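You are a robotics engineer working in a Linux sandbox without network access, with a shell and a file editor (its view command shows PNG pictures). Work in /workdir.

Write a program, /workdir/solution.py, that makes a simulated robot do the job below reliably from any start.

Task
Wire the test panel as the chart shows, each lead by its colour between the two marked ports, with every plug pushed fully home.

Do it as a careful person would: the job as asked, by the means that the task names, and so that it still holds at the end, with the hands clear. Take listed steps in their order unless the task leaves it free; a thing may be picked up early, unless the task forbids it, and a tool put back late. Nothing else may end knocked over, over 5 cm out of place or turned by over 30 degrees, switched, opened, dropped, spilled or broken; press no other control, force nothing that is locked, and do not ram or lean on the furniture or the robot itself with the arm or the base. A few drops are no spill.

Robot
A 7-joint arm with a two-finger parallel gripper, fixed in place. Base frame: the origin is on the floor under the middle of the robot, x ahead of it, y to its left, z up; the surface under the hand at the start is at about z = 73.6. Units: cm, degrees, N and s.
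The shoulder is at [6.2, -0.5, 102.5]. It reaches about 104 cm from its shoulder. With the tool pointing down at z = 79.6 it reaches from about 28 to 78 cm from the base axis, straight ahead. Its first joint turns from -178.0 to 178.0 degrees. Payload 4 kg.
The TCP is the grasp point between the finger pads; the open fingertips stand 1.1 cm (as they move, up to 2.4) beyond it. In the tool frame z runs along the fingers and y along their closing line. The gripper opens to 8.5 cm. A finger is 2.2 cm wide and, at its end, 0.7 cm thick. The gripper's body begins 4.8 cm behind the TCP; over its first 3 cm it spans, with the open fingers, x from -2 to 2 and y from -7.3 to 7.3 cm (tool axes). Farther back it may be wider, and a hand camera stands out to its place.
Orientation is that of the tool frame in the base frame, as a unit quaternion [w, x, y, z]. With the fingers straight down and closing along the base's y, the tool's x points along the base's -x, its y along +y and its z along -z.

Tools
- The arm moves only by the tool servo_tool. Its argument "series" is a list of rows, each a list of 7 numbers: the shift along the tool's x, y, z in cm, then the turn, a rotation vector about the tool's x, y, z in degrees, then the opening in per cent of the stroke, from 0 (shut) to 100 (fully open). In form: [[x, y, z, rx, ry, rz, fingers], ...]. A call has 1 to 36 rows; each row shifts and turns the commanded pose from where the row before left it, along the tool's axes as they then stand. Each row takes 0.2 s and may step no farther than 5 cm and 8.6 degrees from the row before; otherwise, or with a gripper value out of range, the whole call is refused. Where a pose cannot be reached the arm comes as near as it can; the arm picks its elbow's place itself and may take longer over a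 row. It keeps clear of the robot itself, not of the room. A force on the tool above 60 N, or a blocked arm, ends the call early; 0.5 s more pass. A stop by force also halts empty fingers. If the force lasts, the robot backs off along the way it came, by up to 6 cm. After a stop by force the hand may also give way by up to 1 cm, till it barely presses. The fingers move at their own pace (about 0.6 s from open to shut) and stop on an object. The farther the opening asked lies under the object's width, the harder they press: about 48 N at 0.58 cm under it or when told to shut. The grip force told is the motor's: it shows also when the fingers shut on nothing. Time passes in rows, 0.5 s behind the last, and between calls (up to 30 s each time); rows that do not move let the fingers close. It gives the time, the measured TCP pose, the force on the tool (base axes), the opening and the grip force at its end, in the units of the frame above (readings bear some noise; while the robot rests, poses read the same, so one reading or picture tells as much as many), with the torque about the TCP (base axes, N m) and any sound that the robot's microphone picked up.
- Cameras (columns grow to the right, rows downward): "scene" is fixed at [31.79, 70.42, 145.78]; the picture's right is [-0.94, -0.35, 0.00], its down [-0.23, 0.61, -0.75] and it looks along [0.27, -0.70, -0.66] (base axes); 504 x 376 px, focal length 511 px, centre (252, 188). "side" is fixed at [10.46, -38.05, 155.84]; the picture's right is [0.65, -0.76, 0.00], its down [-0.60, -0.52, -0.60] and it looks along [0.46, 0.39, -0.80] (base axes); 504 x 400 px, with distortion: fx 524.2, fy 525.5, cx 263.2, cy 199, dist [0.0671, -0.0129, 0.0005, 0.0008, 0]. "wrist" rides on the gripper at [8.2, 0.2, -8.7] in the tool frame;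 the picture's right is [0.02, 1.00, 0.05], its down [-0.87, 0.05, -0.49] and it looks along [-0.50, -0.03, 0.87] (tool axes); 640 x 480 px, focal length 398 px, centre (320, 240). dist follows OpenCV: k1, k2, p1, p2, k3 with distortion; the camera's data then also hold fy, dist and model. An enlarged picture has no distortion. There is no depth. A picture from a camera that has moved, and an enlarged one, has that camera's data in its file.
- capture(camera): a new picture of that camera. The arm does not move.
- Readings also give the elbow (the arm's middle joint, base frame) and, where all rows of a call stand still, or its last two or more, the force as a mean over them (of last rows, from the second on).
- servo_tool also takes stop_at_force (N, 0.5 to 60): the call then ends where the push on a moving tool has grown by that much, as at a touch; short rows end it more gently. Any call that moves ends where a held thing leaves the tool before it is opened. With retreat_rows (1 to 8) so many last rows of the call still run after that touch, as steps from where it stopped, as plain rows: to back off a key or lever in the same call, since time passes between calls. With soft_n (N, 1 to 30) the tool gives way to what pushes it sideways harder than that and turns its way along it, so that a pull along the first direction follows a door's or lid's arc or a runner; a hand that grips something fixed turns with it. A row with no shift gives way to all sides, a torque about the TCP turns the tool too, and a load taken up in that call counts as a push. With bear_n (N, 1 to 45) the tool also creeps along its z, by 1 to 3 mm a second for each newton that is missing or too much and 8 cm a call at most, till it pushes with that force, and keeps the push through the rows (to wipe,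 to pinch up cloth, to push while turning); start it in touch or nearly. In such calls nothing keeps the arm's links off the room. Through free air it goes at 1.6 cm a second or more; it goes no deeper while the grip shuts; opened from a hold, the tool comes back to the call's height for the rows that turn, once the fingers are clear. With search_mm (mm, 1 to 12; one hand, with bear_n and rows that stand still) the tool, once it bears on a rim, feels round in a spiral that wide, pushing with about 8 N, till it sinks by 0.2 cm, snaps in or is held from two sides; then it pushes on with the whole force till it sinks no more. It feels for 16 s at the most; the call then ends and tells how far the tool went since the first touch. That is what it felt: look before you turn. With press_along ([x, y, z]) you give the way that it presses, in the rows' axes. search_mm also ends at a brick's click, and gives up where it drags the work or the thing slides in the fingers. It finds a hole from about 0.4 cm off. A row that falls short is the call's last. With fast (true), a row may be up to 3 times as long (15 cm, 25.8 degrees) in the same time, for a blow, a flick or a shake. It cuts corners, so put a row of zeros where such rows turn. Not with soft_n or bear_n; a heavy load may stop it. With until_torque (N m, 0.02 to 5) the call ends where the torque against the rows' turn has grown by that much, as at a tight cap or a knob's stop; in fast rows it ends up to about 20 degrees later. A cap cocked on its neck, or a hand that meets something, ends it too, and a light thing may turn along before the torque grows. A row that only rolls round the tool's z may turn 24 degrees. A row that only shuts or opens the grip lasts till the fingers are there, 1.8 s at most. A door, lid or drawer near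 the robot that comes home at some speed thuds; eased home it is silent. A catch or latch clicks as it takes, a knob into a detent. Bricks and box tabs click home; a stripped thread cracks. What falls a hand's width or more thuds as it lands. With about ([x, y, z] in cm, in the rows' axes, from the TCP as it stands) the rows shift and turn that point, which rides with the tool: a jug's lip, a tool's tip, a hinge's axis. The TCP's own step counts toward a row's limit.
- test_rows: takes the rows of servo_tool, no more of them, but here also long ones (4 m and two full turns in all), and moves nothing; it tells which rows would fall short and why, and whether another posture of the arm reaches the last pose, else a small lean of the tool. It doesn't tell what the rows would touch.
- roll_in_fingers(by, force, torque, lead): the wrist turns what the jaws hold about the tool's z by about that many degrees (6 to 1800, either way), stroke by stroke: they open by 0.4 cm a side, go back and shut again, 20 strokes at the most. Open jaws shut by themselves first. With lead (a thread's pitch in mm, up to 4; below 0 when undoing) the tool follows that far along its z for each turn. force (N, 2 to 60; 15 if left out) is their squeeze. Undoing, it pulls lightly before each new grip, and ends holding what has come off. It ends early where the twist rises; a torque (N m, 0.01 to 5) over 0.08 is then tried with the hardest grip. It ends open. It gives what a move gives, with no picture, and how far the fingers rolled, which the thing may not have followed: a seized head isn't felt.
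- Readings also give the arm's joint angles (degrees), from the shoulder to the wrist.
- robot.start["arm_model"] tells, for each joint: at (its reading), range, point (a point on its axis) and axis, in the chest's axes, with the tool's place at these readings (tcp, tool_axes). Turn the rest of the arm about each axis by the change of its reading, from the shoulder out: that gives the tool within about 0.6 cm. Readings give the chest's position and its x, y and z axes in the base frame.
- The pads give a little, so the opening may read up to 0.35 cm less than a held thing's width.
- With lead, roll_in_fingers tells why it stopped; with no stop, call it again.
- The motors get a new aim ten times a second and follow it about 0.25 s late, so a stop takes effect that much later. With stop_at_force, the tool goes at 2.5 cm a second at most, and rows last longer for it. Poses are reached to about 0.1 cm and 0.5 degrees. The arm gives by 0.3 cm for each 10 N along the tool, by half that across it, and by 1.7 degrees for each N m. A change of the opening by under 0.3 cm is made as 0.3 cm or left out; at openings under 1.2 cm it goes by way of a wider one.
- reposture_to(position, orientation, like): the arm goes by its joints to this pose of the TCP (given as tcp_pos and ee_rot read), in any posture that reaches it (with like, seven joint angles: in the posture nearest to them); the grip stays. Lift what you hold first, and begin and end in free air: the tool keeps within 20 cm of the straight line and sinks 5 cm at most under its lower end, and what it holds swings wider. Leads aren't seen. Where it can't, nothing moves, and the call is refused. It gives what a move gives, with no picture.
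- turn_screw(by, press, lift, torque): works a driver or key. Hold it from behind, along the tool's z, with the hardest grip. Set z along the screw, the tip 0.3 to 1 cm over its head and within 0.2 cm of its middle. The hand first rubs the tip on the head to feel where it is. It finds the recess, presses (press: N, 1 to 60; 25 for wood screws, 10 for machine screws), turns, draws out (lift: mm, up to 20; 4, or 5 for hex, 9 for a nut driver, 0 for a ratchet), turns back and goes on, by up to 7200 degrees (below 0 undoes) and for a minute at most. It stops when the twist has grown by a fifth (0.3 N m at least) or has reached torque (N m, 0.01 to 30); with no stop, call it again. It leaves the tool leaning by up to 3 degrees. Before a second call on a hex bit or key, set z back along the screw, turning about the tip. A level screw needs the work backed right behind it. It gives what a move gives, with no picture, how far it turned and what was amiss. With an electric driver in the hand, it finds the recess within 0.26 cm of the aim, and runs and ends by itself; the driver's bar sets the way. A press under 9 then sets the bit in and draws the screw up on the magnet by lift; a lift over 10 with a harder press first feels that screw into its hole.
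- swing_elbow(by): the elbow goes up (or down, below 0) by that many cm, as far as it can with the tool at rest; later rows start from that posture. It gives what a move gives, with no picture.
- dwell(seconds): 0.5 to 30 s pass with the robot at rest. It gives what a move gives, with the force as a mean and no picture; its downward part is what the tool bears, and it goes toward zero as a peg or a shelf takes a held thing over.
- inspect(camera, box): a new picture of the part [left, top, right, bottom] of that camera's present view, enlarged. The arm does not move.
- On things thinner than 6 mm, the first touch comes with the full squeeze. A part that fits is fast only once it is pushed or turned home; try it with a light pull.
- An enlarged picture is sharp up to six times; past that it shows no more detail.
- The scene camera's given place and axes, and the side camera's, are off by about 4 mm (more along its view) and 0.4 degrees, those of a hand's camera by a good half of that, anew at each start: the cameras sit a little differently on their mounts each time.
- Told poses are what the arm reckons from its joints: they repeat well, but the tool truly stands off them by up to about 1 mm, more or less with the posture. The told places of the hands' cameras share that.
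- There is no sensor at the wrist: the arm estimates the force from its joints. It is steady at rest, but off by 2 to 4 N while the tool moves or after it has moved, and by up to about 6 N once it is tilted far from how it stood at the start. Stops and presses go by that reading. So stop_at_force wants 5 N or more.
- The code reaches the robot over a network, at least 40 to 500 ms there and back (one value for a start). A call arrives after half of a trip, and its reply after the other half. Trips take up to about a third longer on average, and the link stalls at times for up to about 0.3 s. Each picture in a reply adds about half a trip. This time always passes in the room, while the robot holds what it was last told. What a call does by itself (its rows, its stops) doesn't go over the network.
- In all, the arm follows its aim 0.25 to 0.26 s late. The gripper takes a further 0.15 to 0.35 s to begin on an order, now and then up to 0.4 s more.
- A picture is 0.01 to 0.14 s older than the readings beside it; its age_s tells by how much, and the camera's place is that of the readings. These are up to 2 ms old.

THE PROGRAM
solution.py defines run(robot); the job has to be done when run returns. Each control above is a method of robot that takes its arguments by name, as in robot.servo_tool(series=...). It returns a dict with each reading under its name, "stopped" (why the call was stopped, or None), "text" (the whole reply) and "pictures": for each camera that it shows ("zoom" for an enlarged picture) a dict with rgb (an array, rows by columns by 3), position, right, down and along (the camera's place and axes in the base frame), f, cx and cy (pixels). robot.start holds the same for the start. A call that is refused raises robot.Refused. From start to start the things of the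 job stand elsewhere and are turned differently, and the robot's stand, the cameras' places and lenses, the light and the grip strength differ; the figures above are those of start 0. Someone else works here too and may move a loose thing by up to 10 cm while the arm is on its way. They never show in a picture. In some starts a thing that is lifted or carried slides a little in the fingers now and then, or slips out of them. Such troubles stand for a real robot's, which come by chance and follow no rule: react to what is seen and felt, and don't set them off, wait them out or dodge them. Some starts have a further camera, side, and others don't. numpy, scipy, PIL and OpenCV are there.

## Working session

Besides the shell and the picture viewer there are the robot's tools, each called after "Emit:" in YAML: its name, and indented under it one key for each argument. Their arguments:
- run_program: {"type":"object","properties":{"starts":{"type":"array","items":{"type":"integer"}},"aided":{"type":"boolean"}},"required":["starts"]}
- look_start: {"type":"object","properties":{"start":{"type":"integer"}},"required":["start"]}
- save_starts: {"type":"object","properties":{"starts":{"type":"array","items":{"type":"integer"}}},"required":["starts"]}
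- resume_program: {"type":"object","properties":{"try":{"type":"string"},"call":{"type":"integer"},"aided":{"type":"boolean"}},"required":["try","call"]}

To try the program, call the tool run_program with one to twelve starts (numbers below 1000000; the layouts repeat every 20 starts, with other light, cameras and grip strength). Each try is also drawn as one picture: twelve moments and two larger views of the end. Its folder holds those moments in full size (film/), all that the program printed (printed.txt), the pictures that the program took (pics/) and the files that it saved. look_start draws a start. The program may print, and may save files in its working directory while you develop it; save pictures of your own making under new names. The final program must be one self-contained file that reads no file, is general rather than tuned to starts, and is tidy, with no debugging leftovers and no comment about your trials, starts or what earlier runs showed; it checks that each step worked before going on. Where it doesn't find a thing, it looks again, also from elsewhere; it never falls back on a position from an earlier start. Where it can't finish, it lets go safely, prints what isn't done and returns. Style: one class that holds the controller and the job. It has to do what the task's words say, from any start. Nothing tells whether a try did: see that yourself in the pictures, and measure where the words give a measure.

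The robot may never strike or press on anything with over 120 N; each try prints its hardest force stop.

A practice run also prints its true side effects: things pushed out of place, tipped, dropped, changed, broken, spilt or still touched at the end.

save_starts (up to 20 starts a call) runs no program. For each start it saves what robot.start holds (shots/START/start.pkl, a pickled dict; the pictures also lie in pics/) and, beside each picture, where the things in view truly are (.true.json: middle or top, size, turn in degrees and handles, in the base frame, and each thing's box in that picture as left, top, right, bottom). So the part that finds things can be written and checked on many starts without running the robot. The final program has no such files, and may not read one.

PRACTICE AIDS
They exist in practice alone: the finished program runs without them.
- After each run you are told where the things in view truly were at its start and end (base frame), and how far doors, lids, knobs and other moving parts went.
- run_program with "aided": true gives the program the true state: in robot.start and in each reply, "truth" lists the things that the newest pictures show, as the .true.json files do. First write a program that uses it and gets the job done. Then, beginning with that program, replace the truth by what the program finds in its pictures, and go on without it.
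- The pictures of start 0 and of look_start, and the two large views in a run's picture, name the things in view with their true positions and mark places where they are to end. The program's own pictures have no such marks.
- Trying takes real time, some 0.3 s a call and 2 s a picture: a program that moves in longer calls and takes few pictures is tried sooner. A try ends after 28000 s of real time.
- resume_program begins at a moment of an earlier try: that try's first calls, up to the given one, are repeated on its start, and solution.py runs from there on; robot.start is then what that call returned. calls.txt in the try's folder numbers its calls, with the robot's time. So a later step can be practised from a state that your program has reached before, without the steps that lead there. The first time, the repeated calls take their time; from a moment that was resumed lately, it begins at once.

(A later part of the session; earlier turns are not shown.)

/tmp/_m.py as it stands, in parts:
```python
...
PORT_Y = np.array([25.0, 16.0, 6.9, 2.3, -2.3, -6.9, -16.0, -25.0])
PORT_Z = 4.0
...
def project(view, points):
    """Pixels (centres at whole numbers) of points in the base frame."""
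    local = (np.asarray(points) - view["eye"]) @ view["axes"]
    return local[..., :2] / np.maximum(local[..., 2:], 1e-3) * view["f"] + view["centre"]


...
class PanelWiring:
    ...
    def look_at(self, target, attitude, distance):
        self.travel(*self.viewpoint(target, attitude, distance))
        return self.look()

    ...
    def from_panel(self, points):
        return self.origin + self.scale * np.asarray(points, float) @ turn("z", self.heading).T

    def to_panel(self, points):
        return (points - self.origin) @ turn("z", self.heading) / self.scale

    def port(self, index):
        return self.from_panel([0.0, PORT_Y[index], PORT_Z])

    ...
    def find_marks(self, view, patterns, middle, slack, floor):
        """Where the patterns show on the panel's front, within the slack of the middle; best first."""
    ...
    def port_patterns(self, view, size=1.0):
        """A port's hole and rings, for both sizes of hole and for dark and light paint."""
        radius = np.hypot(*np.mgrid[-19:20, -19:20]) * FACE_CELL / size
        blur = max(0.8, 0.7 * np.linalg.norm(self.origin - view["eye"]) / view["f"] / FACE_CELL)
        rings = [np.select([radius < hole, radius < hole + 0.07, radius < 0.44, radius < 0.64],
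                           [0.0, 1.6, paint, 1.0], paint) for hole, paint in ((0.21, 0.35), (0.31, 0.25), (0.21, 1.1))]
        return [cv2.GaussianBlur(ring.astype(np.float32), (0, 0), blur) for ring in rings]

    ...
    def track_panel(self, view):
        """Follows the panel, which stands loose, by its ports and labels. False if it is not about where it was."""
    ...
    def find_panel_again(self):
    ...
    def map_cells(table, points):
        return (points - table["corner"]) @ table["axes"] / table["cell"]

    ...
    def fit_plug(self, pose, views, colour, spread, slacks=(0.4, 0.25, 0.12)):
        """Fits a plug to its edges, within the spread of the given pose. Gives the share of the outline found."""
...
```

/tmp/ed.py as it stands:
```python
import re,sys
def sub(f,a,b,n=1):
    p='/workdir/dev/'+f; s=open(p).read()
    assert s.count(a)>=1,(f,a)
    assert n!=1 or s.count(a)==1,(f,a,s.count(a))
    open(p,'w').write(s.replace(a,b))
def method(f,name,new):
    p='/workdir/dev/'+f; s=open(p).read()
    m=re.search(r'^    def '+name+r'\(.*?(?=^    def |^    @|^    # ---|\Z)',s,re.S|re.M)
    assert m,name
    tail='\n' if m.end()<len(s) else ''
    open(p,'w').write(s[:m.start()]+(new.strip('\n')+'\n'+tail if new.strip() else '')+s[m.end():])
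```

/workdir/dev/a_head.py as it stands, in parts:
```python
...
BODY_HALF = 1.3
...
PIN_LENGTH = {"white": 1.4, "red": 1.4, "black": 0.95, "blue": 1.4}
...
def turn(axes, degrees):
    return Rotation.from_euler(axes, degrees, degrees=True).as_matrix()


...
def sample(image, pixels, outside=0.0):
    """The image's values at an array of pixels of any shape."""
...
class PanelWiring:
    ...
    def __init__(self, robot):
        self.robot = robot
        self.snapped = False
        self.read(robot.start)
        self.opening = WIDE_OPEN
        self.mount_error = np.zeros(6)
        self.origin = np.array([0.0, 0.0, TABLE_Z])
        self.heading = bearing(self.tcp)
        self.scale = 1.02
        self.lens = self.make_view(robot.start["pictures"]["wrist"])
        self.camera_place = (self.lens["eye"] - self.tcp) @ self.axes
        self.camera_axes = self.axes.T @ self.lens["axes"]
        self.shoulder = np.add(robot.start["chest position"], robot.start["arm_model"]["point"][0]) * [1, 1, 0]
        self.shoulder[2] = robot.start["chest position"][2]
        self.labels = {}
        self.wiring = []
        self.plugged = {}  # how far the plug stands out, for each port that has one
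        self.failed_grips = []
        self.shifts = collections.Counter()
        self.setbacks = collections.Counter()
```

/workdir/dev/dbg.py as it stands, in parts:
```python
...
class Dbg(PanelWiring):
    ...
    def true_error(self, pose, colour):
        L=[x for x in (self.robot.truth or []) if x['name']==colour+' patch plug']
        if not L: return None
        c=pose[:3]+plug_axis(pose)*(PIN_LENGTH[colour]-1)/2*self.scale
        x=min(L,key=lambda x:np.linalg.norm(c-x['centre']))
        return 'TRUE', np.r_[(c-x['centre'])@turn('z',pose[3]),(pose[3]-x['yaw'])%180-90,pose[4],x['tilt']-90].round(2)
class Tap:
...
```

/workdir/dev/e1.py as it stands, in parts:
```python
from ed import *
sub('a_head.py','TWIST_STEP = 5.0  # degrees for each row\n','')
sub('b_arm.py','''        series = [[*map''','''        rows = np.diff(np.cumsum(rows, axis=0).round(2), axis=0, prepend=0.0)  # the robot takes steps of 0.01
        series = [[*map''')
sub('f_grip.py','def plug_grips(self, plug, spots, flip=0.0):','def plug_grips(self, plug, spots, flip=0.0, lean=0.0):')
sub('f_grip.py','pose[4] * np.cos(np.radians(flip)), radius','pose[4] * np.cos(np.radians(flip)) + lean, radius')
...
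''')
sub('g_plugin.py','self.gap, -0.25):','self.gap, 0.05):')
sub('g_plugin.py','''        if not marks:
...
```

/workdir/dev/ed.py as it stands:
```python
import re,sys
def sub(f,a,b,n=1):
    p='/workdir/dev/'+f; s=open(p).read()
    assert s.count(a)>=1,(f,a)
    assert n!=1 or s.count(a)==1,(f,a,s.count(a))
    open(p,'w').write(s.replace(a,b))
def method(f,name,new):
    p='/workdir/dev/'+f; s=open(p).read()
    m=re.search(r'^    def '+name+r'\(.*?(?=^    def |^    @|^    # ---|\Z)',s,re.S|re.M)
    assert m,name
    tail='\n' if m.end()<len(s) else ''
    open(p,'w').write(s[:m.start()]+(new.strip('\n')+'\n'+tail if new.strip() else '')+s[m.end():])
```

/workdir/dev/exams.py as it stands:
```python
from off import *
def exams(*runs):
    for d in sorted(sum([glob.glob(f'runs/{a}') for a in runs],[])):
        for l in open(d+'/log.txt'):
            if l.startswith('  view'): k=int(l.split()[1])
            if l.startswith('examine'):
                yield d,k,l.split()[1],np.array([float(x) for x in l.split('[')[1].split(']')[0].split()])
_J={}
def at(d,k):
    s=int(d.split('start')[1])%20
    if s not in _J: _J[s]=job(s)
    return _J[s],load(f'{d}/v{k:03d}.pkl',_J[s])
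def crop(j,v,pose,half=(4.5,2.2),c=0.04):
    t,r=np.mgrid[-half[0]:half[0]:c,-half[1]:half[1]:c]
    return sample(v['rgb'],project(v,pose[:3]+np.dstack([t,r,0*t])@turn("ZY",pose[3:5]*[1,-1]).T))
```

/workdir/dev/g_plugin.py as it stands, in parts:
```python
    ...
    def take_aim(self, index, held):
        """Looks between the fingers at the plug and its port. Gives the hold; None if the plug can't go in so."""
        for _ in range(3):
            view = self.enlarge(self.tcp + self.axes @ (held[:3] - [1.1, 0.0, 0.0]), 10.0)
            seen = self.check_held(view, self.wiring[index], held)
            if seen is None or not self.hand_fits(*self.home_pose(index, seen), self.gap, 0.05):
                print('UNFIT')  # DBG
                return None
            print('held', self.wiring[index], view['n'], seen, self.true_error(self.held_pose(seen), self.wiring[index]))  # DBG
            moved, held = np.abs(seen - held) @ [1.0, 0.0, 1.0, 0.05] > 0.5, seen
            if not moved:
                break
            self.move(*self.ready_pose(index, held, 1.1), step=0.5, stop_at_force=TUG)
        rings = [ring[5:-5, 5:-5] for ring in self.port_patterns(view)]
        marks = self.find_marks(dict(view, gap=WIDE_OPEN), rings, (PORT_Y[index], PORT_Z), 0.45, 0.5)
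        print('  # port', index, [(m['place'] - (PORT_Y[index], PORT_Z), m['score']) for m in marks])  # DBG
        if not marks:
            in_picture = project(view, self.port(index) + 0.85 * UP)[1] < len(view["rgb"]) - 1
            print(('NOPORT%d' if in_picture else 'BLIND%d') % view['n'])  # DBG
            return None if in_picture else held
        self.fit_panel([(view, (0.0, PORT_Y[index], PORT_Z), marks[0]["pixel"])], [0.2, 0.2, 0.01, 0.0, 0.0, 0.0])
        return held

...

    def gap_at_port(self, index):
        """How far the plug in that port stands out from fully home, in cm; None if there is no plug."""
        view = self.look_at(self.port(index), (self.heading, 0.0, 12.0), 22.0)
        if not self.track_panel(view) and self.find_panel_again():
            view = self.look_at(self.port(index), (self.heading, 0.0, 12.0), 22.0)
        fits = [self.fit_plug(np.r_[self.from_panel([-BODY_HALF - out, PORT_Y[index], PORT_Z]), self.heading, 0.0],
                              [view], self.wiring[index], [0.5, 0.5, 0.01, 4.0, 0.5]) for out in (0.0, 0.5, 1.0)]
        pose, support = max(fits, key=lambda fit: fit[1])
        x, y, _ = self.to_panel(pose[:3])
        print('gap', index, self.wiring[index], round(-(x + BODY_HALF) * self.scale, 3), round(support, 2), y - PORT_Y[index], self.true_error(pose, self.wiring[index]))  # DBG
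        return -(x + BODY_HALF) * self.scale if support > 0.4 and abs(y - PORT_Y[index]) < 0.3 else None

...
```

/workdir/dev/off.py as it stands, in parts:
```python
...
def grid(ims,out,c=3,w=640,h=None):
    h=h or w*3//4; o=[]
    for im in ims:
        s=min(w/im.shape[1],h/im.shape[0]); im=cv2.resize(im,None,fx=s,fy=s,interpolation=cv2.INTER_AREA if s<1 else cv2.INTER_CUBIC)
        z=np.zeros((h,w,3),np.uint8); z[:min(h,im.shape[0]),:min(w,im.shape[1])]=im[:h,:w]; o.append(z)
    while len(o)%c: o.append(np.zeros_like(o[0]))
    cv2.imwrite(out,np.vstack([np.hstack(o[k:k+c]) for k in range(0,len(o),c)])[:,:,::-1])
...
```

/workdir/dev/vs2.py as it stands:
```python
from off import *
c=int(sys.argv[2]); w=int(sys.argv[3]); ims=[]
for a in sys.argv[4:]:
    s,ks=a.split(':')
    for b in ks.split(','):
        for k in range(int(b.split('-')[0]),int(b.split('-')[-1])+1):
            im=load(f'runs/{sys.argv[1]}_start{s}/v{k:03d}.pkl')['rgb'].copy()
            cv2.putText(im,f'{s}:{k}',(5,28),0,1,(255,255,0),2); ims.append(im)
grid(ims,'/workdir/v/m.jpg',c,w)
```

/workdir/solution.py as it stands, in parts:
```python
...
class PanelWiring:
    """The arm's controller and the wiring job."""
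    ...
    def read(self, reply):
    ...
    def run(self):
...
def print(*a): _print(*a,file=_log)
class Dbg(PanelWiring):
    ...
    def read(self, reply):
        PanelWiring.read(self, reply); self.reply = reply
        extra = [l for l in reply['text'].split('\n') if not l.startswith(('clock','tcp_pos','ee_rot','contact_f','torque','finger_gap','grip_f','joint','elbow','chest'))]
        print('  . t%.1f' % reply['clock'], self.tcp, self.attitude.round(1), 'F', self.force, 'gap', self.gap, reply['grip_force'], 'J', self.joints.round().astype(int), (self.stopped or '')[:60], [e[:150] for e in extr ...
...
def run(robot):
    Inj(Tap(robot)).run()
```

Emit:
run_program:
  starts: [141,143,144,145,147,149,150,138]
  aided: true

```text
start 141: the program ran to its end; ended at 1027 s after 399 calls; force stops 0; side effects: none; picture: runs/031_start141/film.png
truly, at the start (base frame, cm): black patch lead middle [50.5, 14.7, 75.3]; black patch plug middle [45.4, 27.3, 75.5], turned -168.0 degrees; black patch plug middle [49.7, 28.4, 75.7], turned -159.0 degrees; white patch lead middle [61.8, 6.9, 75.2]; white patch plug middle [55.4, 14.0, 75.5], turned -150.0 degrees; white patch plug middle [59.0, 15.9, 75.6], turned -157.0 degrees; red patch lead middle [48.0, 26.2, 75.2]; red patch plug middle [41.3, 28.4, 75.5], turned -133.0 degrees; red patch plug middle [39.7, 31.3, 75.5], turned 49.0 degrees; blue patch lead middle [41.1, 1.3, 75.2]; blue patch plug middle [31.9, 9.7, 75.5], turned -151.0 degrees; blue patch plug middle [32.0, 13.1, 75.5], turned -135.0 degrees
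truly, at the end (base frame, cm): black patch lead middle [43.9, 49.0, 76.2]; black patch plug middle [53.6, 62.1, 78.7], turned 100.0 degrees; black patch plug middle [57.8, 40.7, 78.7], turned -79.0 degrees; white patch lead middle [48.6, 49.1, 76.9]; white patch plug middle [57.2, 45.1, 78.7], turned 101.0 degrees; white patch plug middle [55.5, 53.7, 78.7], turned 101.0 degrees; red patch lead middle [53.7, 24.8, 76.9]; red patch plug middle [61.5, 23.5, 78.7], turned -79.0 degrees; red patch plug middle [59.8, 32.1, 78.7], turned -68.0 degrees; blue patch lead middle [53.8, 21.8, 76.9]; blue patch plug middle [58.9, 36.4, 78.7], turned -76.0 degrees; blue patch plug middle [63.1, 15.0, 78.7], turned 102.0 degrees; test panel middle [65.0, 39.9, 79.0], turned -79.0 degrees

start 143: the program ran to its end; ended at 1112 s after 384 calls; force stops 0; side effects: none; picture: runs/031_start143/film.png
truly, at the start (base frame, cm): black patch lead middle [60.7, 10.2, 75.2]; black patch plug middle [53.4, 21.8, 75.6], turned -157.0 degrees; black patch plug middle [57.1, 23.4, 75.6], turned -157.0 degrees; white patch lead middle [56.6, 6.8, 76.1]; white patch plug middle [51.2, 15.8, 75.6], turned 172.0 degrees; white patch plug middle [63.1, 15.3, 75.6], turned 161.0 degrees; red patch lead middle [48.3, 29.9, 75.8]; red patch plug middle [41.0, 21.9, 75.6], turned -61.0 degrees; red patch plug middle [39.9, 30.0, 75.6], turned -38.0 degrees; blue patch lead middle [38.4, 3.8, 75.4]; blue patch plug middle [34.3, 17.1, 75.6], turned -163.0 degrees; blue patch plug middle [39.6, 17.0, 75.6], turned 171.0 degrees; test panel middle [69.0, 37.0, 79.1], turned -79.0 degrees
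truly, at the end (base frame, cm): black patch lead middle [48.2, 46.2, 76.0]; black patch plug middle [57.5, 59.7, 78.8], turned 101.0 degrees; black patch plug middle [61.8, 37.9, 78.8], turned 100.0 degrees; white patch lead middle [52.1, 44.4, 77.6]; white patch plug middle [61.1, 42.4, 78.8], turned 99.0 degrees; white patch plug middle [59.4, 51.1, 78.9], turned 101.0 degrees; red patch lead middle [59.2, 22.5, 76.8]; red patch plug middle [63.7, 29.1, 78.9], turned 101.0 degrees; red patch plug middle [65.4, 20.3, 78.9], turned 102.0 degrees; blue patch lead middle [59.8, 16.8, 76.7]; blue patch plug middle [67.1, 11.6, 78.8], turned 100.0 degrees; blue patch plug middle [62.9, 33.5, 78.8], turned 100.0 degrees; test panel middle [69.1, 37.0, 79.1], turned -79.0 degrees

start 144: the program ran to its end; ended at 845 s after 371 calls; force stops 0; side effects: none; picture: runs/031_start144/film.png
truly, at the start (base frame, cm): black patch lead middle [43.2, -1.9, 73.7]; black patch plug middle [44.2, 11.9, 73.9], turned 166.0 degrees; black patch plug middle [48.1, 10.9, 73.9], turned 166.0 degrees; white patch lead middle [65.5, 4.2, 73.8]; white patch plug middle [59.8, 11.7, 74.0], turned -168.0 degrees; white patch plug middle [67.5, 14.8, 74.1], turned 172.0 degrees; red patch lead middle [56.0, 21.6, 73.9]; red patch plug middle [49.1, 15.9, 74.0], turned -52.0 degrees; red patch plug middle [45.5, 23.1, 74.1], turned -88.0 degrees; blue patch lead middle [50.0, -12.6, 73.7]; blue patch plug middle [42.9, 0.3, 73.9], turned -168.0 degrees; blue patch plug middle [50.5, -1.1, 73.9], turned 152.0 degrees
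truly, at the end (base frame, cm): black patch lead middle [54.3, 36.1, 74.7]; black patch plug middle [65.1, 48.9, 77.2], turned 97.0 degrees; black patch plug middle [67.9, 26.7, 77.2], turned 95.0 degrees; white patch lead middle [59.1, 35.0, 75.5]; white patch plug middle [67.5, 31.2, 77.2], turned 96.0 degrees; white patch plug middle [66.4, 40.1, 77.3], turned 97.0 degrees; red patch lead middle [62.2, 12.1, 75.5]; red patch plug middle [70.3, 8.8, 77.3], turned 97.0 degrees; red patch plug middle [69.2, 17.7, 77.3], turned 97.0 degrees; blue patch lead middle [65.5, 5.9, 75.7]; blue patch plug middle [71.4, 0.0, 77.3], turned -88.0 degrees; blue patch plug middle [68.6, 22.2, 77.2], turned -82.0 degrees; test panel middle [75.1, 25.3, 77.6], turned -83.0 degrees

start 145: the program ran to its end; ended at 1053 s after 388 calls; force stops 0; side effects: none; picture: runs/031_start145/film.png
truly, at the start (base frame, cm): black patch lead middle [46.0, -16.4, 73.5]; black patch plug middle [44.3, -6.2, 73.8], turned -148.0 degrees; black patch plug middle [51.6, -1.7, 73.8], turned 167.0 degrees; white patch lead middle [49.8, -21.7, 73.5]; white patch plug middle [51.6, -11.7, 73.8], turned 153.0 degrees; white patch plug middle [54.6, -14.0, 73.8], turned 155.0 degrees; red patch lead middle [53.2, 2.9, 73.6]; red patch plug middle [46.8, 7.7, 73.8], turned -143.0 degrees; red patch plug middle [43.9, 6.8, 73.8], turned -124.0 degrees; blue patch lead middle [34.3, -9.7, 73.5]; blue patch plug middle [32.6, 0.8, 73.8], turned -148.0 degrees; blue patch plug middle [39.0, 4.2, 73.8], turned 119.0 degrees
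truly, at the end (base frame, cm): black patch lead middle [59.2, 23.1, 74.6]; black patch plug middle [65.2, 11.5, 77.3], turned -94.0 degrees; black patch plug middle [69.1, 35.1, 77.3], turned -97.0 degrees; white patch lead middle [58.2, 20.7, 75.4]; white patch plug middle [67.8, 25.7, 77.3], turned -99.0 degrees; white patch plug middle [66.2, 16.2, 77.3], turned 80.0 degrees; red patch lead middle [60.0, -4.5, 75.1]; red patch plug middle [62.2, -7.7, 77.3], turned -99.0 degrees; red patch plug middle [63.8, 1.8, 77.3], turned 80.0 degrees; blue patch lead middle [54.8, -7.3, 74.9]; blue patch plug middle [60.7, -17.0, 77.3], turned 79.0 degrees; blue patch plug middle [64.6, 6.6, 77.3], turned 76.0 degrees; test panel middle [72.2, 7.8, 77.6], turned -99.0 degrees

start 147: the program ran to its end; ended at 919 s after 397 calls; force stops 0; side effects: none; picture: runs/031_start147/film.png
truly, at the start (base frame, cm): black patch lead middle [53.4, -7.6, 73.8]; black patch plug middle [48.5, 7.9, 74.1], turned -165.0 degrees; black patch plug middle [54.8, 3.4, 74.1], turned -156.0 degrees; white patch lead middle [63.5, -11.6, 74.2]; white patch plug middle [64.1, -6.4, 74.1], turned 139.0 degrees; white patch plug middle [68.4, -0.5, 74.1], turned 162.0 degrees; red patch lead middle [52.6, 25.3, 74.2]; red patch plug middle [47.3, 16.9, 74.1], turned -52.0 degrees; red patch plug middle [44.8, 20.2, 74.1], turned -53.0 degrees; blue patch lead middle [46.0, -8.3, 73.8]; blue patch plug middle [39.4, 4.1, 74.1], turned 142.0 degrees; blue patch plug middle [43.7, 1.5, 74.1], turned -107.0 degrees
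truly, at the end (base frame, cm): black patch lead middle [61.6, 38.5, 77.3]; black patch plug middle [67.3, 22.3, 77.7], turned -21.0 degrees; black patch plug middle [64.0, 46.1, 77.7], turned -74.0 degrees; white patch lead middle [57.7, 29.6, 75.9]; white patch plug middle [65.6, 36.7, 77.7], turned -82.0 degrees; white patch plug middle [66.9, 27.2, 77.7], turned 98.0 degrees; red patch lead middle [66.1, 5.5, 76.3]; red patch plug middle [68.9, 12.7, 77.7], turned 98.0 degrees; red patch plug middle [70.3, 3.1, 77.7], turned 98.0 degrees; blue patch lead middle [66.6, 0.0, 75.3]; blue patch plug middle [71.6, -6.3, 77.7], turned -84.0 degrees; blue patch plug middle [68.2, 17.5, 77.7], turned 97.0 degrees; test panel middle [75.2, 20.9, 78.0], turned -82.0 degrees

start 149: the program ran to its end; ended at 882 s after 374 calls; force stops 0; side effects: none; picture: runs/031_start149/film.png
truly, at the start (base frame, cm): black patch lead middle [42.5, 1.5, 74.3]; black patch plug middle [43.2, 15.4, 74.6], turned 163.0 degrees; black patch plug middle [46.1, 12.6, 74.6], turned -150.0 degrees; white patch lead middle [63.7, 4.7, 74.4]; white patch plug middle [55.7, 8.8, 74.6], turned 38.0 degrees; white patch plug middle [59.8, 14.8, 74.6], turned -134.0 degrees; red patch lead middle [57.7, 26.7, 75.0]; red patch plug middle [48.4, 22.5, 74.6], turned -102.0 degrees; red patch plug middle [48.8, 30.6, 74.6], turned -85.0 degrees; blue patch lead middle [36.9, -2.5, 74.4]; blue patch plug middle [39.2, 11.0, 74.6], turned 167.0 degrees; blue patch plug middle [43.2, 10.4, 74.6], turned 168.0 degrees
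truly, at the end (base frame, cm): black patch lead middle [58.7, 34.5, 75.5]; black patch plug middle [71.5, 45.0, 78.1], turned 85.0 degrees; black patch plug middle [69.4, 21.8, 78.1], turned 83.0 degrees; white patch lead middle [62.7, 31.4, 77.4]; white patch plug middle [70.1, 26.5, 78.1], turned -92.0 degrees; white patch plug middle [70.9, 35.8, 78.1], turned -95.0 degrees; red patch lead middle [61.7, 9.0, 76.4]; red patch plug middle [68.8, 12.4, 78.1], turned 83.0 degrees; red patch plug middle [68.0, 3.1, 78.1], turned -95.0 degrees; blue patch lead middle [56.0, 5.9, 75.4]; blue patch plug middle [69.2, 17.1, 78.1], turned 84.0 degrees; blue patch plug middle [67.1, -6.1, 78.1], turned 85.0 degrees; test panel middle [76.5, 18.8, 78.4], turned -95.0 degrees

start 150: the program ran to its end; ended at 797 s after 352 calls; force stops 0; side effects: none; picture: runs/031_start150/film.png
truly, at the start (base frame, cm): black patch lead middle [52.6, -12.8, 74.2]; black patch plug middle [46.4, -0.1, 74.6], turned -164.0 degrees; black patch plug middle [56.6, 0.8, 74.6], turned 145.0 degrees; white patch lead middle [59.3, -15.7, 74.3]; white patch plug middle [58.4, -4.9, 74.6], turned -179.0 degrees; white patch plug middle [62.0, -7.8, 74.6], turned 166.0 degrees; red patch lead middle [59.5, 8.9, 74.6]; red patch plug middle [49.9, 8.3, 74.6], turned -100.0 degrees; red patch plug middle [50.3, 12.9, 74.6], turned -102.0 degrees; blue patch lead middle [36.8, -22.7, 74.2]; blue patch plug middle [39.4, -8.4, 74.6], turned 154.0 degrees; blue patch plug middle [42.8, -10.5, 74.6], turned 153.0 degrees
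truly, at the end (base frame, cm): black patch lead middle [61.7, 22.0, 75.5]; black patch plug middle [70.4, 8.8, 78.1], turned 82.0 degrees; black patch plug middle [72.7, 33.0, 78.2], turned 85.0 degrees; white patch lead middle [66.2, 21.8, 77.1]; white patch plug middle [72.0, 23.4, 78.2], turned -95.0 degrees; white patch plug middle [71.1, 13.7, 78.2], turned 84.0 degrees; red patch lead middle [61.4, -6.1, 77.0]; red patch plug middle [69.8, -1.1, 78.2], turned 84.0 degrees; red patch plug middle [68.9, -10.8, 78.2], turned -95.0 degrees; blue patch lead middle [60.7, -11.8, 75.8]; blue patch plug middle [68.0, -20.4, 78.2], turned -97.0 degrees; blue patch plug middle [70.2, 3.8, 78.2], turned 84.0 degrees; test panel middle [77.8, 5.6, 78.5], turned -95.0 degrees

start 138: the program ran to its end; ended at 843 s after 362 calls; force stops 0; side effects: none; picture: runs/031_start138/film.png
truly, at the start (base frame, cm): black patch lead middle [49.4, -4.3, 75.2]; black patch plug middle [55.2, 7.0, 75.6], turned 146.0 degrees; black patch plug middle [57.3, 6.9, 75.6], turned 160.0 degrees; white patch lead middle [50.5, 17.3, 75.3]; white patch plug middle [46.0, 23.6, 75.6], turned -16.0 degrees; white patch plug middle [54.0, 27.9, 75.6], turned 148.0 degrees; red patch lead middle [44.4, 32.0, 76.0]; red patch plug middle [36.9, 31.4, 75.6], turned -154.0 degrees; red patch plug middle [35.3, 36.3, 75.6], turned -105.0 degrees; blue patch lead middle [42.0, 9.9, 75.4]; blue patch plug middle [32.5, 22.3, 75.7], turned -155.0 degrees; blue patch plug middle [34.7, 17.6, 75.6], turned -122.0 degrees; test panel middle [65.7, 34.5, 79.0], turned -75.0 degrees
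truly, at the end (base frame, cm): black patch lead middle [46.3, 41.4, 76.2]; black patch plug middle [58.8, 34.9, 78.7], turned -39.0 degrees; black patch plug middle [53.2, 55.3, 78.7], turned 106.0 degrees; white patch lead middle [49.2, 40.8, 77.1]; white patch plug middle [57.9, 39.1, 78.7], turned -75.0 degrees; white patch plug middle [55.6, 47.2, 78.7], turned 101.0 degrees; red patch lead middle [55.7, 19.2, 77.0]; red patch plug middle [63.5, 18.4, 78.7], turned 106.0 degrees; red patch plug middle [61.3, 26.6, 78.7], turned 105.0 degrees; blue patch lead middle [55.6, 16.0, 76.7]; blue patch plug middle [60.1, 30.8, 78.7], turned 105.0 degrees; blue patch plug middle [65.7, 10.3, 78.7], turned 108.0 degrees; test panel middle [65.8, 34.5, 79.0], turned -75.0 degrees
```

```bash
cd /workdir && ./br3 runs/031_*; ./py dev/clear.py runs/031_* | grep '('; ls runs | tail -3
```

```text
031_start138 r11: DROP white 2 HEARD:thud FAIL 0.0 DROP black 3 FAIL 0.0 END8 
031_start141 r12: DROP black 3 HEARD:thud FAIL 0.0 DROP blue 4 FAIL 0.0 END8 
031_start143 r11: DROP black 3 HEARD:thud FAIL 0.0 DROP blue 4 FAIL 0.0 END8 
031_start144 r11: DROP red 5 HEARD:thud FAIL 0.0 DROP blue 4 FAIL 0.0 END8 
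031_start145 r12: DROP black 3 HEARD:thud FAIL 0.0 DROP white 2 FAIL 0.0 SLID64 [  0.1  -0.    0.2 -12.5] END8 
031_start147 r12: DROP white 2 HEARD:thud FAIL 0.0 DROP black 3 FAIL 0.0 NOPORT70 FAIL 1.36 END8 
031_start149 r11: DROP white 1 HEARD:thud FAIL 0.0 DROP red 6 FAIL 0.0 END8 
031_start150 r11: DROP red 6 FAIL 0.0 DROP blue 7 FAIL 0.0 END8 
031_start147
031_start149
031_start150
```

```bash
cd /workdir && cat > mkfinal <<'E'
#!/bin/bash
cd /workdir; { cat dev/[a-z]_*.py | grep -v '# DBG$'; printf '\n\ndef run(robot):\n    PanelWiring(robot).run()\n'; } > solution.py; python3 -m py_compile solution.py; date
E
chmod +x mkfinal; ./mkfinal; wc -l solution.py; awk 'length>120 {print FILENAME": "FNR": "length": "$0}' solution.py; grep -n "print(" solution.py; python3 -m pyflakes solution.py 2>&1 | head; python3 - <<'E'
import re,ast
s=open('/workdir/solution.py').read(); t=ast.parse(s)
names=[n.name for n in ast.walk(t) if isinstance(n,ast.FunctionDef)]+[x.id for n in t.body if isinstance(n,ast.Assign) for x in n.targets]
print([n for n in names if len(re.findall(r'\b'+n+r'\b',s))<2])
print([a for a in set(re.findall(r'self\.(\w+)',s)) if len(re.findall(r'\b'+a+r'\b',s))<2])
E
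```

```text
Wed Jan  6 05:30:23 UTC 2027
1281 solution.py
solution.py: 915: 121:         costs += 1.0 * (sample(things, self.map_cells(table, np.linspace(place + 0.3 * shifts, spots, 40))) > 0.2).any(0)
solution.py: 1005: 124:             holds = np.r_[best, first + 0.5 * (second - third) + random.normal(size=(2500, 4)) * blur * [0.5, 0.3, 0.5, 20]]
solution.py: 1043: 121:         return home - turn("z", self.heading)[:, 0] * (PIN_LENGTH[self.wiring[index]] * self.scale + clearance), attitude
1266:                print("Not done: the test panel was not found.")
1268:                print("Not done: the chart could not be read.")
1273:            print(f"Stopped, as the robot refused a move: {refusal}")
1277:                print(f"Not done: no {colour} plug is fully home in port {index + 1} from the left.")
python3.13: No module named pyflakes
['__init__']
[]
```

```bash
cd /workdir && ./br2 runs/031_start147 | tail -8; ./py dev/vs2.py 031 3 500 147:67,70,71
```

```text
##### runs/031_start147
 survey 44 0.050 chart8
r0 c20 v13: s8 ex-white DROP white 2 HEARD:thud FAIL 0.0 None gap2=-0.01/0.14
ok2 r2 c82 v24: s1 ex-white shift [-7.  9.] 3
ok1 ok5 ok6 r6 c200 v44: s4 ex-black DROP black 3 FAIL 0.0 None gap3=0.27/0.08
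ok3 r8 c258 v55: s1 ex-black P(0 n3 max4) gap0=-0.10/0.51
ok4 r10 c321 v67: s1 ex-blue NOPORT70 FAIL 1.36 None gap7=-0.07/0.2
r11 c346 v72: s1 ex-blue P(7 n7 max5) ok7 gap0=-0.11/0.47 ok1 ok2 ok3 ok4 ok5 ok6 ok7 END [0, 1, 2, 3, 4, 5, 6, 7]
```

View /workdir/v/m.jpg

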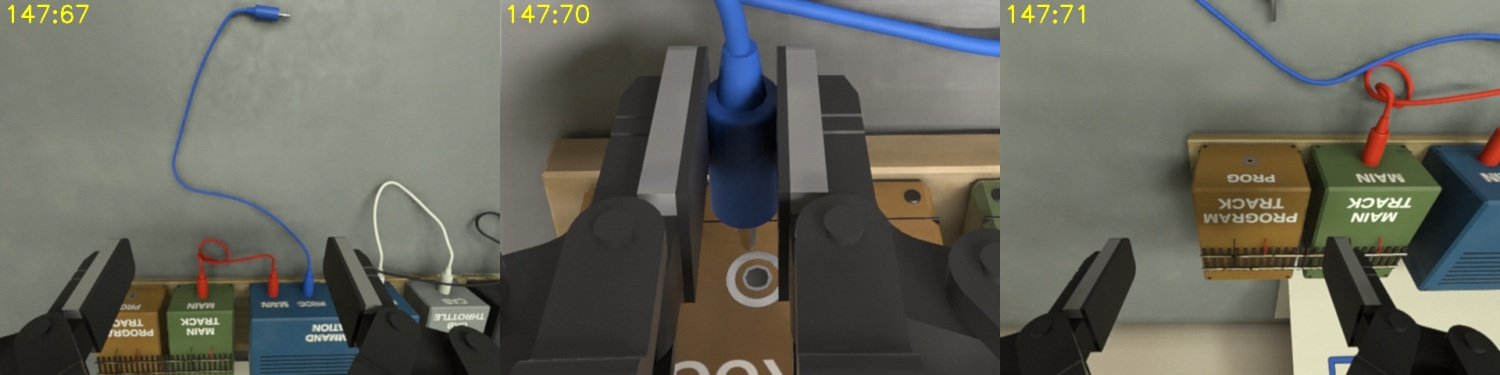

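```bash
cd /workdir && cat > dev/t2.py <<'E'
from exams import *
rows=[]
for d in sorted(glob.glob('runs/01[345]_*')+glob.glob('runs/02[79]_*')+glob.glob('runs/03[01]_*')):
    for l in open(d+'/log.txt'):
        if l.startswith('  view'): k=int(l.split()[1])
        if l.startswith('gap '): a=l.split(); rows.append((float(a[4]),int(a[1]),float(a[3]),d,k))
print('port0',sorted(r[0] for r in rows if r[1]==0)[:30])
print('others',sorted(r[0] for r in rows if r[1]!=0 and r[0]<0.8))
sel=[];seen=set()
for r in sorted(r for r in rows if r[1]==0 and r[0]>0.3):
    if r[3] not in seen: seen.add(r[3]); sel.append(r)
ims=[]
for s,i,g,d,k in sel[:4]:
    j,v=at(d,k); c=project(v,j.from_panel([-2,25,4])).astype(int); print(s,g,d,k)
    ims.append(v['rgb'][max(c[1]-70,0):c[1]+50,c[0]-80:c[0]+80])
grid(ims,'v/m.jpg',4,400)
E
./py dev/t2.py
```

```text
port0 [0.1, 0.1, 0.11, 0.12, 0.14, 0.14, 0.14, 0.15, 0.16, 0.16, 0.18, 0.22, 0.25, 0.3, 0.47, 0.51, 0.56, 0.59, 0.59, 0.6, 0.6, 0.61, 0.62, 0.62, 0.62, 0.63, 0.63, 0.63, 0.64, 0.64]
others [0.0, 0.03, 0.04, 0.04, 0.05, 0.05, 0.05, 0.05, 0.06, 0.08, 0.09, 0.11, 0.11, 0.11, 0.12, 0.12, 0.13, 0.13, 0.14, 0.14, 0.14, 0.14, 0.14, 0.14, 0.14, 0.14, 0.15, 0.15, 0.16, 0.17, 0.17, 0.2, 0.2, 0.21, 0.22, 0.22, 0.22, 0.22, 0.22, 0.22, 0.22, 0.23, 0.23, 0.28]
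0.47 -0.107 runs/031_start147 77
0.56 -0.106 runs/014_start29 58
0.59 -0.077 runs/030_start147 56
0.59 -0.062 runs/029_start134 72
```

View /workdir/v/m.jpg

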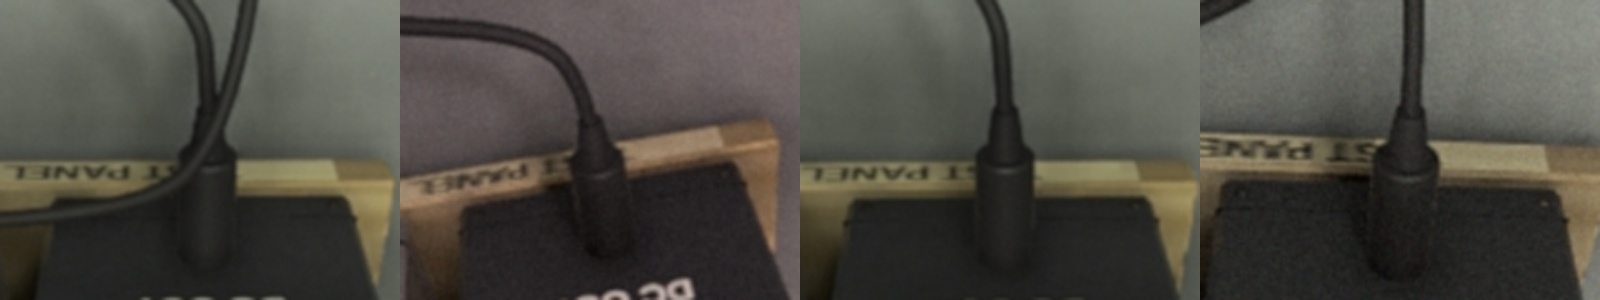

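```bash
cd /workdir && cat > dev/t2.py <<'E'
from exams import *
rows=[]
for d in sorted(glob.glob('runs/01[345]_*')+glob.glob('runs/02[79]_*')+glob.glob('runs/03[01]_*')):
    for l in open(d+'/log.txt'):
        if l.startswith('  view'): k=int(l.split()[1])
        if l.startswith('gap '): a=l.split(); rows.append((float(a[4]),int(a[1]),float(a[3]),d,k))
def ring(r):
    s,i,g,d,k=r; j,v=at(d,k); m=j.find_marks(v,j.port_patterns(v),(PORT_Y[i],PORT_Z),0.5,0.1)
    return round(float(m[0]['score']),2) if m else 0
E=sorted((ring(r),r[0],r[1],r[3][5:],r[4]) for r in rows if r[0]<0.4)
print('empty',len(E),E[:14])
F=sorted(((ring(r),r[0],r[1]) for r in rows if r[0]>=0.4 and (r[1]==0 or r[4]%5==0)),reverse=True)
print('full',len(F),F[:6],[f for f in F if f[2]==0][:4])
E
./py dev/t2.py
```

```text
empty 58 [(0, 0.16, 0, '015_start79', 92), (0, 0.3, 0, '015_start45', 23), (0.2, 0.18, 0, '015_start45', 34), (0.2, 0.22, 0, '015_start45', 45), (0.2, 0.25, 0, '015_start45', 112), (0.5, 0.05, 6, '015_start45', 99), (0.67, 0.04, 6, '014_start51', 61), (0.74, 0.0, 6, '031_start150', 33), (0.78, 0.05, 4, '031_start144', 54), (0.8, 0.17, 3, '031_start138', 47), (0.81, 0.15, 5, '014_start45', 113), (0.82, 0.11, 1, '015_start77', 30), (0.82, 0.11, 5, '031_start144', 28), (0.82, 0.14, 2, '031_start147', 17)]
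full 348 [(0.57, 0.81, 0), (0.57, 0.7, 0), (0.56, 0.78, 0), (0.56, 0.7, 0), (0.55, 0.73, 0), (0.55, 0.72, 0)] [(0.57, 0.81, 0), (0.57, 0.7, 0), (0.56, 0.78, 0), (0.56, 0.7, 0)]
```

```bash
cd /workdir && cat > dev/t1.py <<'E'
from ed import *
method('g_plugin.py','gap_at_port','''
    def measure_gap(self, index, view):
        """How far the plug in that port stands out from fully home, in cm; None if no plug shows there."""
        fits = [self.fit_plug(np.r_[self.from_panel([-BODY_HALF - out, PORT_Y[index], PORT_Z]), self.heading, 0.0],
                              [view], self.wiring[index], [0.5, 0.5, 0.01, 4.0, 0.5]) for out in (0.0, 0.5, 1.0)]
        pose, support = max(fits, key=lambda fit: fit[1])
        x, y, _ = self.to_panel(pose[:3])
        print('gap', index, self.wiring[index], round(-(x + BODY_HALF) * self.scale, 3), round(support, 2), y - PORT_Y[index], self.true_error(pose, self.wiring[index]))  # DBG
        return -(x + BODY_HALF) * self.scale if support > 0.4 and abs(y - PORT_Y[index]) < 0.3 else None

    def gap_at_port(self, index):
        """Looks at a port for its plug's gap; also from the side if neither a plug nor the empty port shows."""
        view = self.look_at(self.port(index), (self.heading, 0.0, 12.0), 22.0)
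        if not self.track_panel(view) and self.find_panel_again():
            view = self.look_at(self.port(index), (self.heading, 0.0, 12.0), 22.0)
        self.last_port_seen = index
        gap = self.measure_gap(index, view)
        if gap is None and not self.find_marks(view, self.port_patterns(view), (PORT_Y[index], PORT_Z), 0.5, 0.65):
            aslant = (self.heading + 60.0 * np.sign(PORT_Y[index]), 0.0, 0.0)
            gap = self.measure_gap(index, self.look_at(self.port(index), aslant, 22.0))
        return gap
''')
sub('a_head.py','''        self.failed_grips = []
''','''        self.last_port_seen = None
        self.failed_grips = []
''')
sub('g_plugin.py','''        if not marks:
''','''        if not marks:  # the port may be hidden: then its last measured place has to do
''')
sub('g_plugin.py','return None if in_picture else held','return held if index == self.last_port_seen or not in_picture else None')
sub('f_grip.py','''        costs += 1.0 * (sample(things, self.map_cells(table, np.linspace(place + 0.3 * shifts, spots, 40))) > 0.2).any(0)
''','''        ways = np.linspace(place + 0.3 * shifts, spots, 40)
        costs += 1.0 * (sample(things, self.map_cells(table, ways)) > 0.2).any(0)
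''')
sub('g_plugin.py','''            holds = np.r_[best, first + 0.5 * (second - third) + random.normal(size=(2500, 4)) * blur * [0.5, 0.3, 0.5, 20]]
''','''            jitter = random.normal(size=first.shape) * blur * [0.5, 0.3, 0.5, 20.0]
            holds = np.r_[best, first + 0.5 * (second - third) + jitter]
''')
sub('g_plugin.py','''        return home - turn("z", self.heading)[:, 0] * (PIN_LENGTH[self.wiring[index]] * self.scale + clearance), attitude
''','''        distance = PIN_LENGTH[self.wiring[index]] * self.scale + clearance
        return home - turn("z", self.heading)[:, 0] * distance, attitude
''')
E
./py dev/t1.py; cat > dev/side.py <<'E'
class Side(Dbg):
    def wire_panel(self):
        Dbg.wire_panel(self)
        for i in (0, 7):
            v = self.look_at(self.port(i), (self.heading + 60.0 * np.sign(PORT_Y[i]), 0.0, 0.0), 22.0)
            print('SIDE'); self.measure_gap(i, v)
def run(robot):
    Side(Tap(robot)).run()
E
./mk side
```

```text
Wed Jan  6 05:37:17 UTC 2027
```

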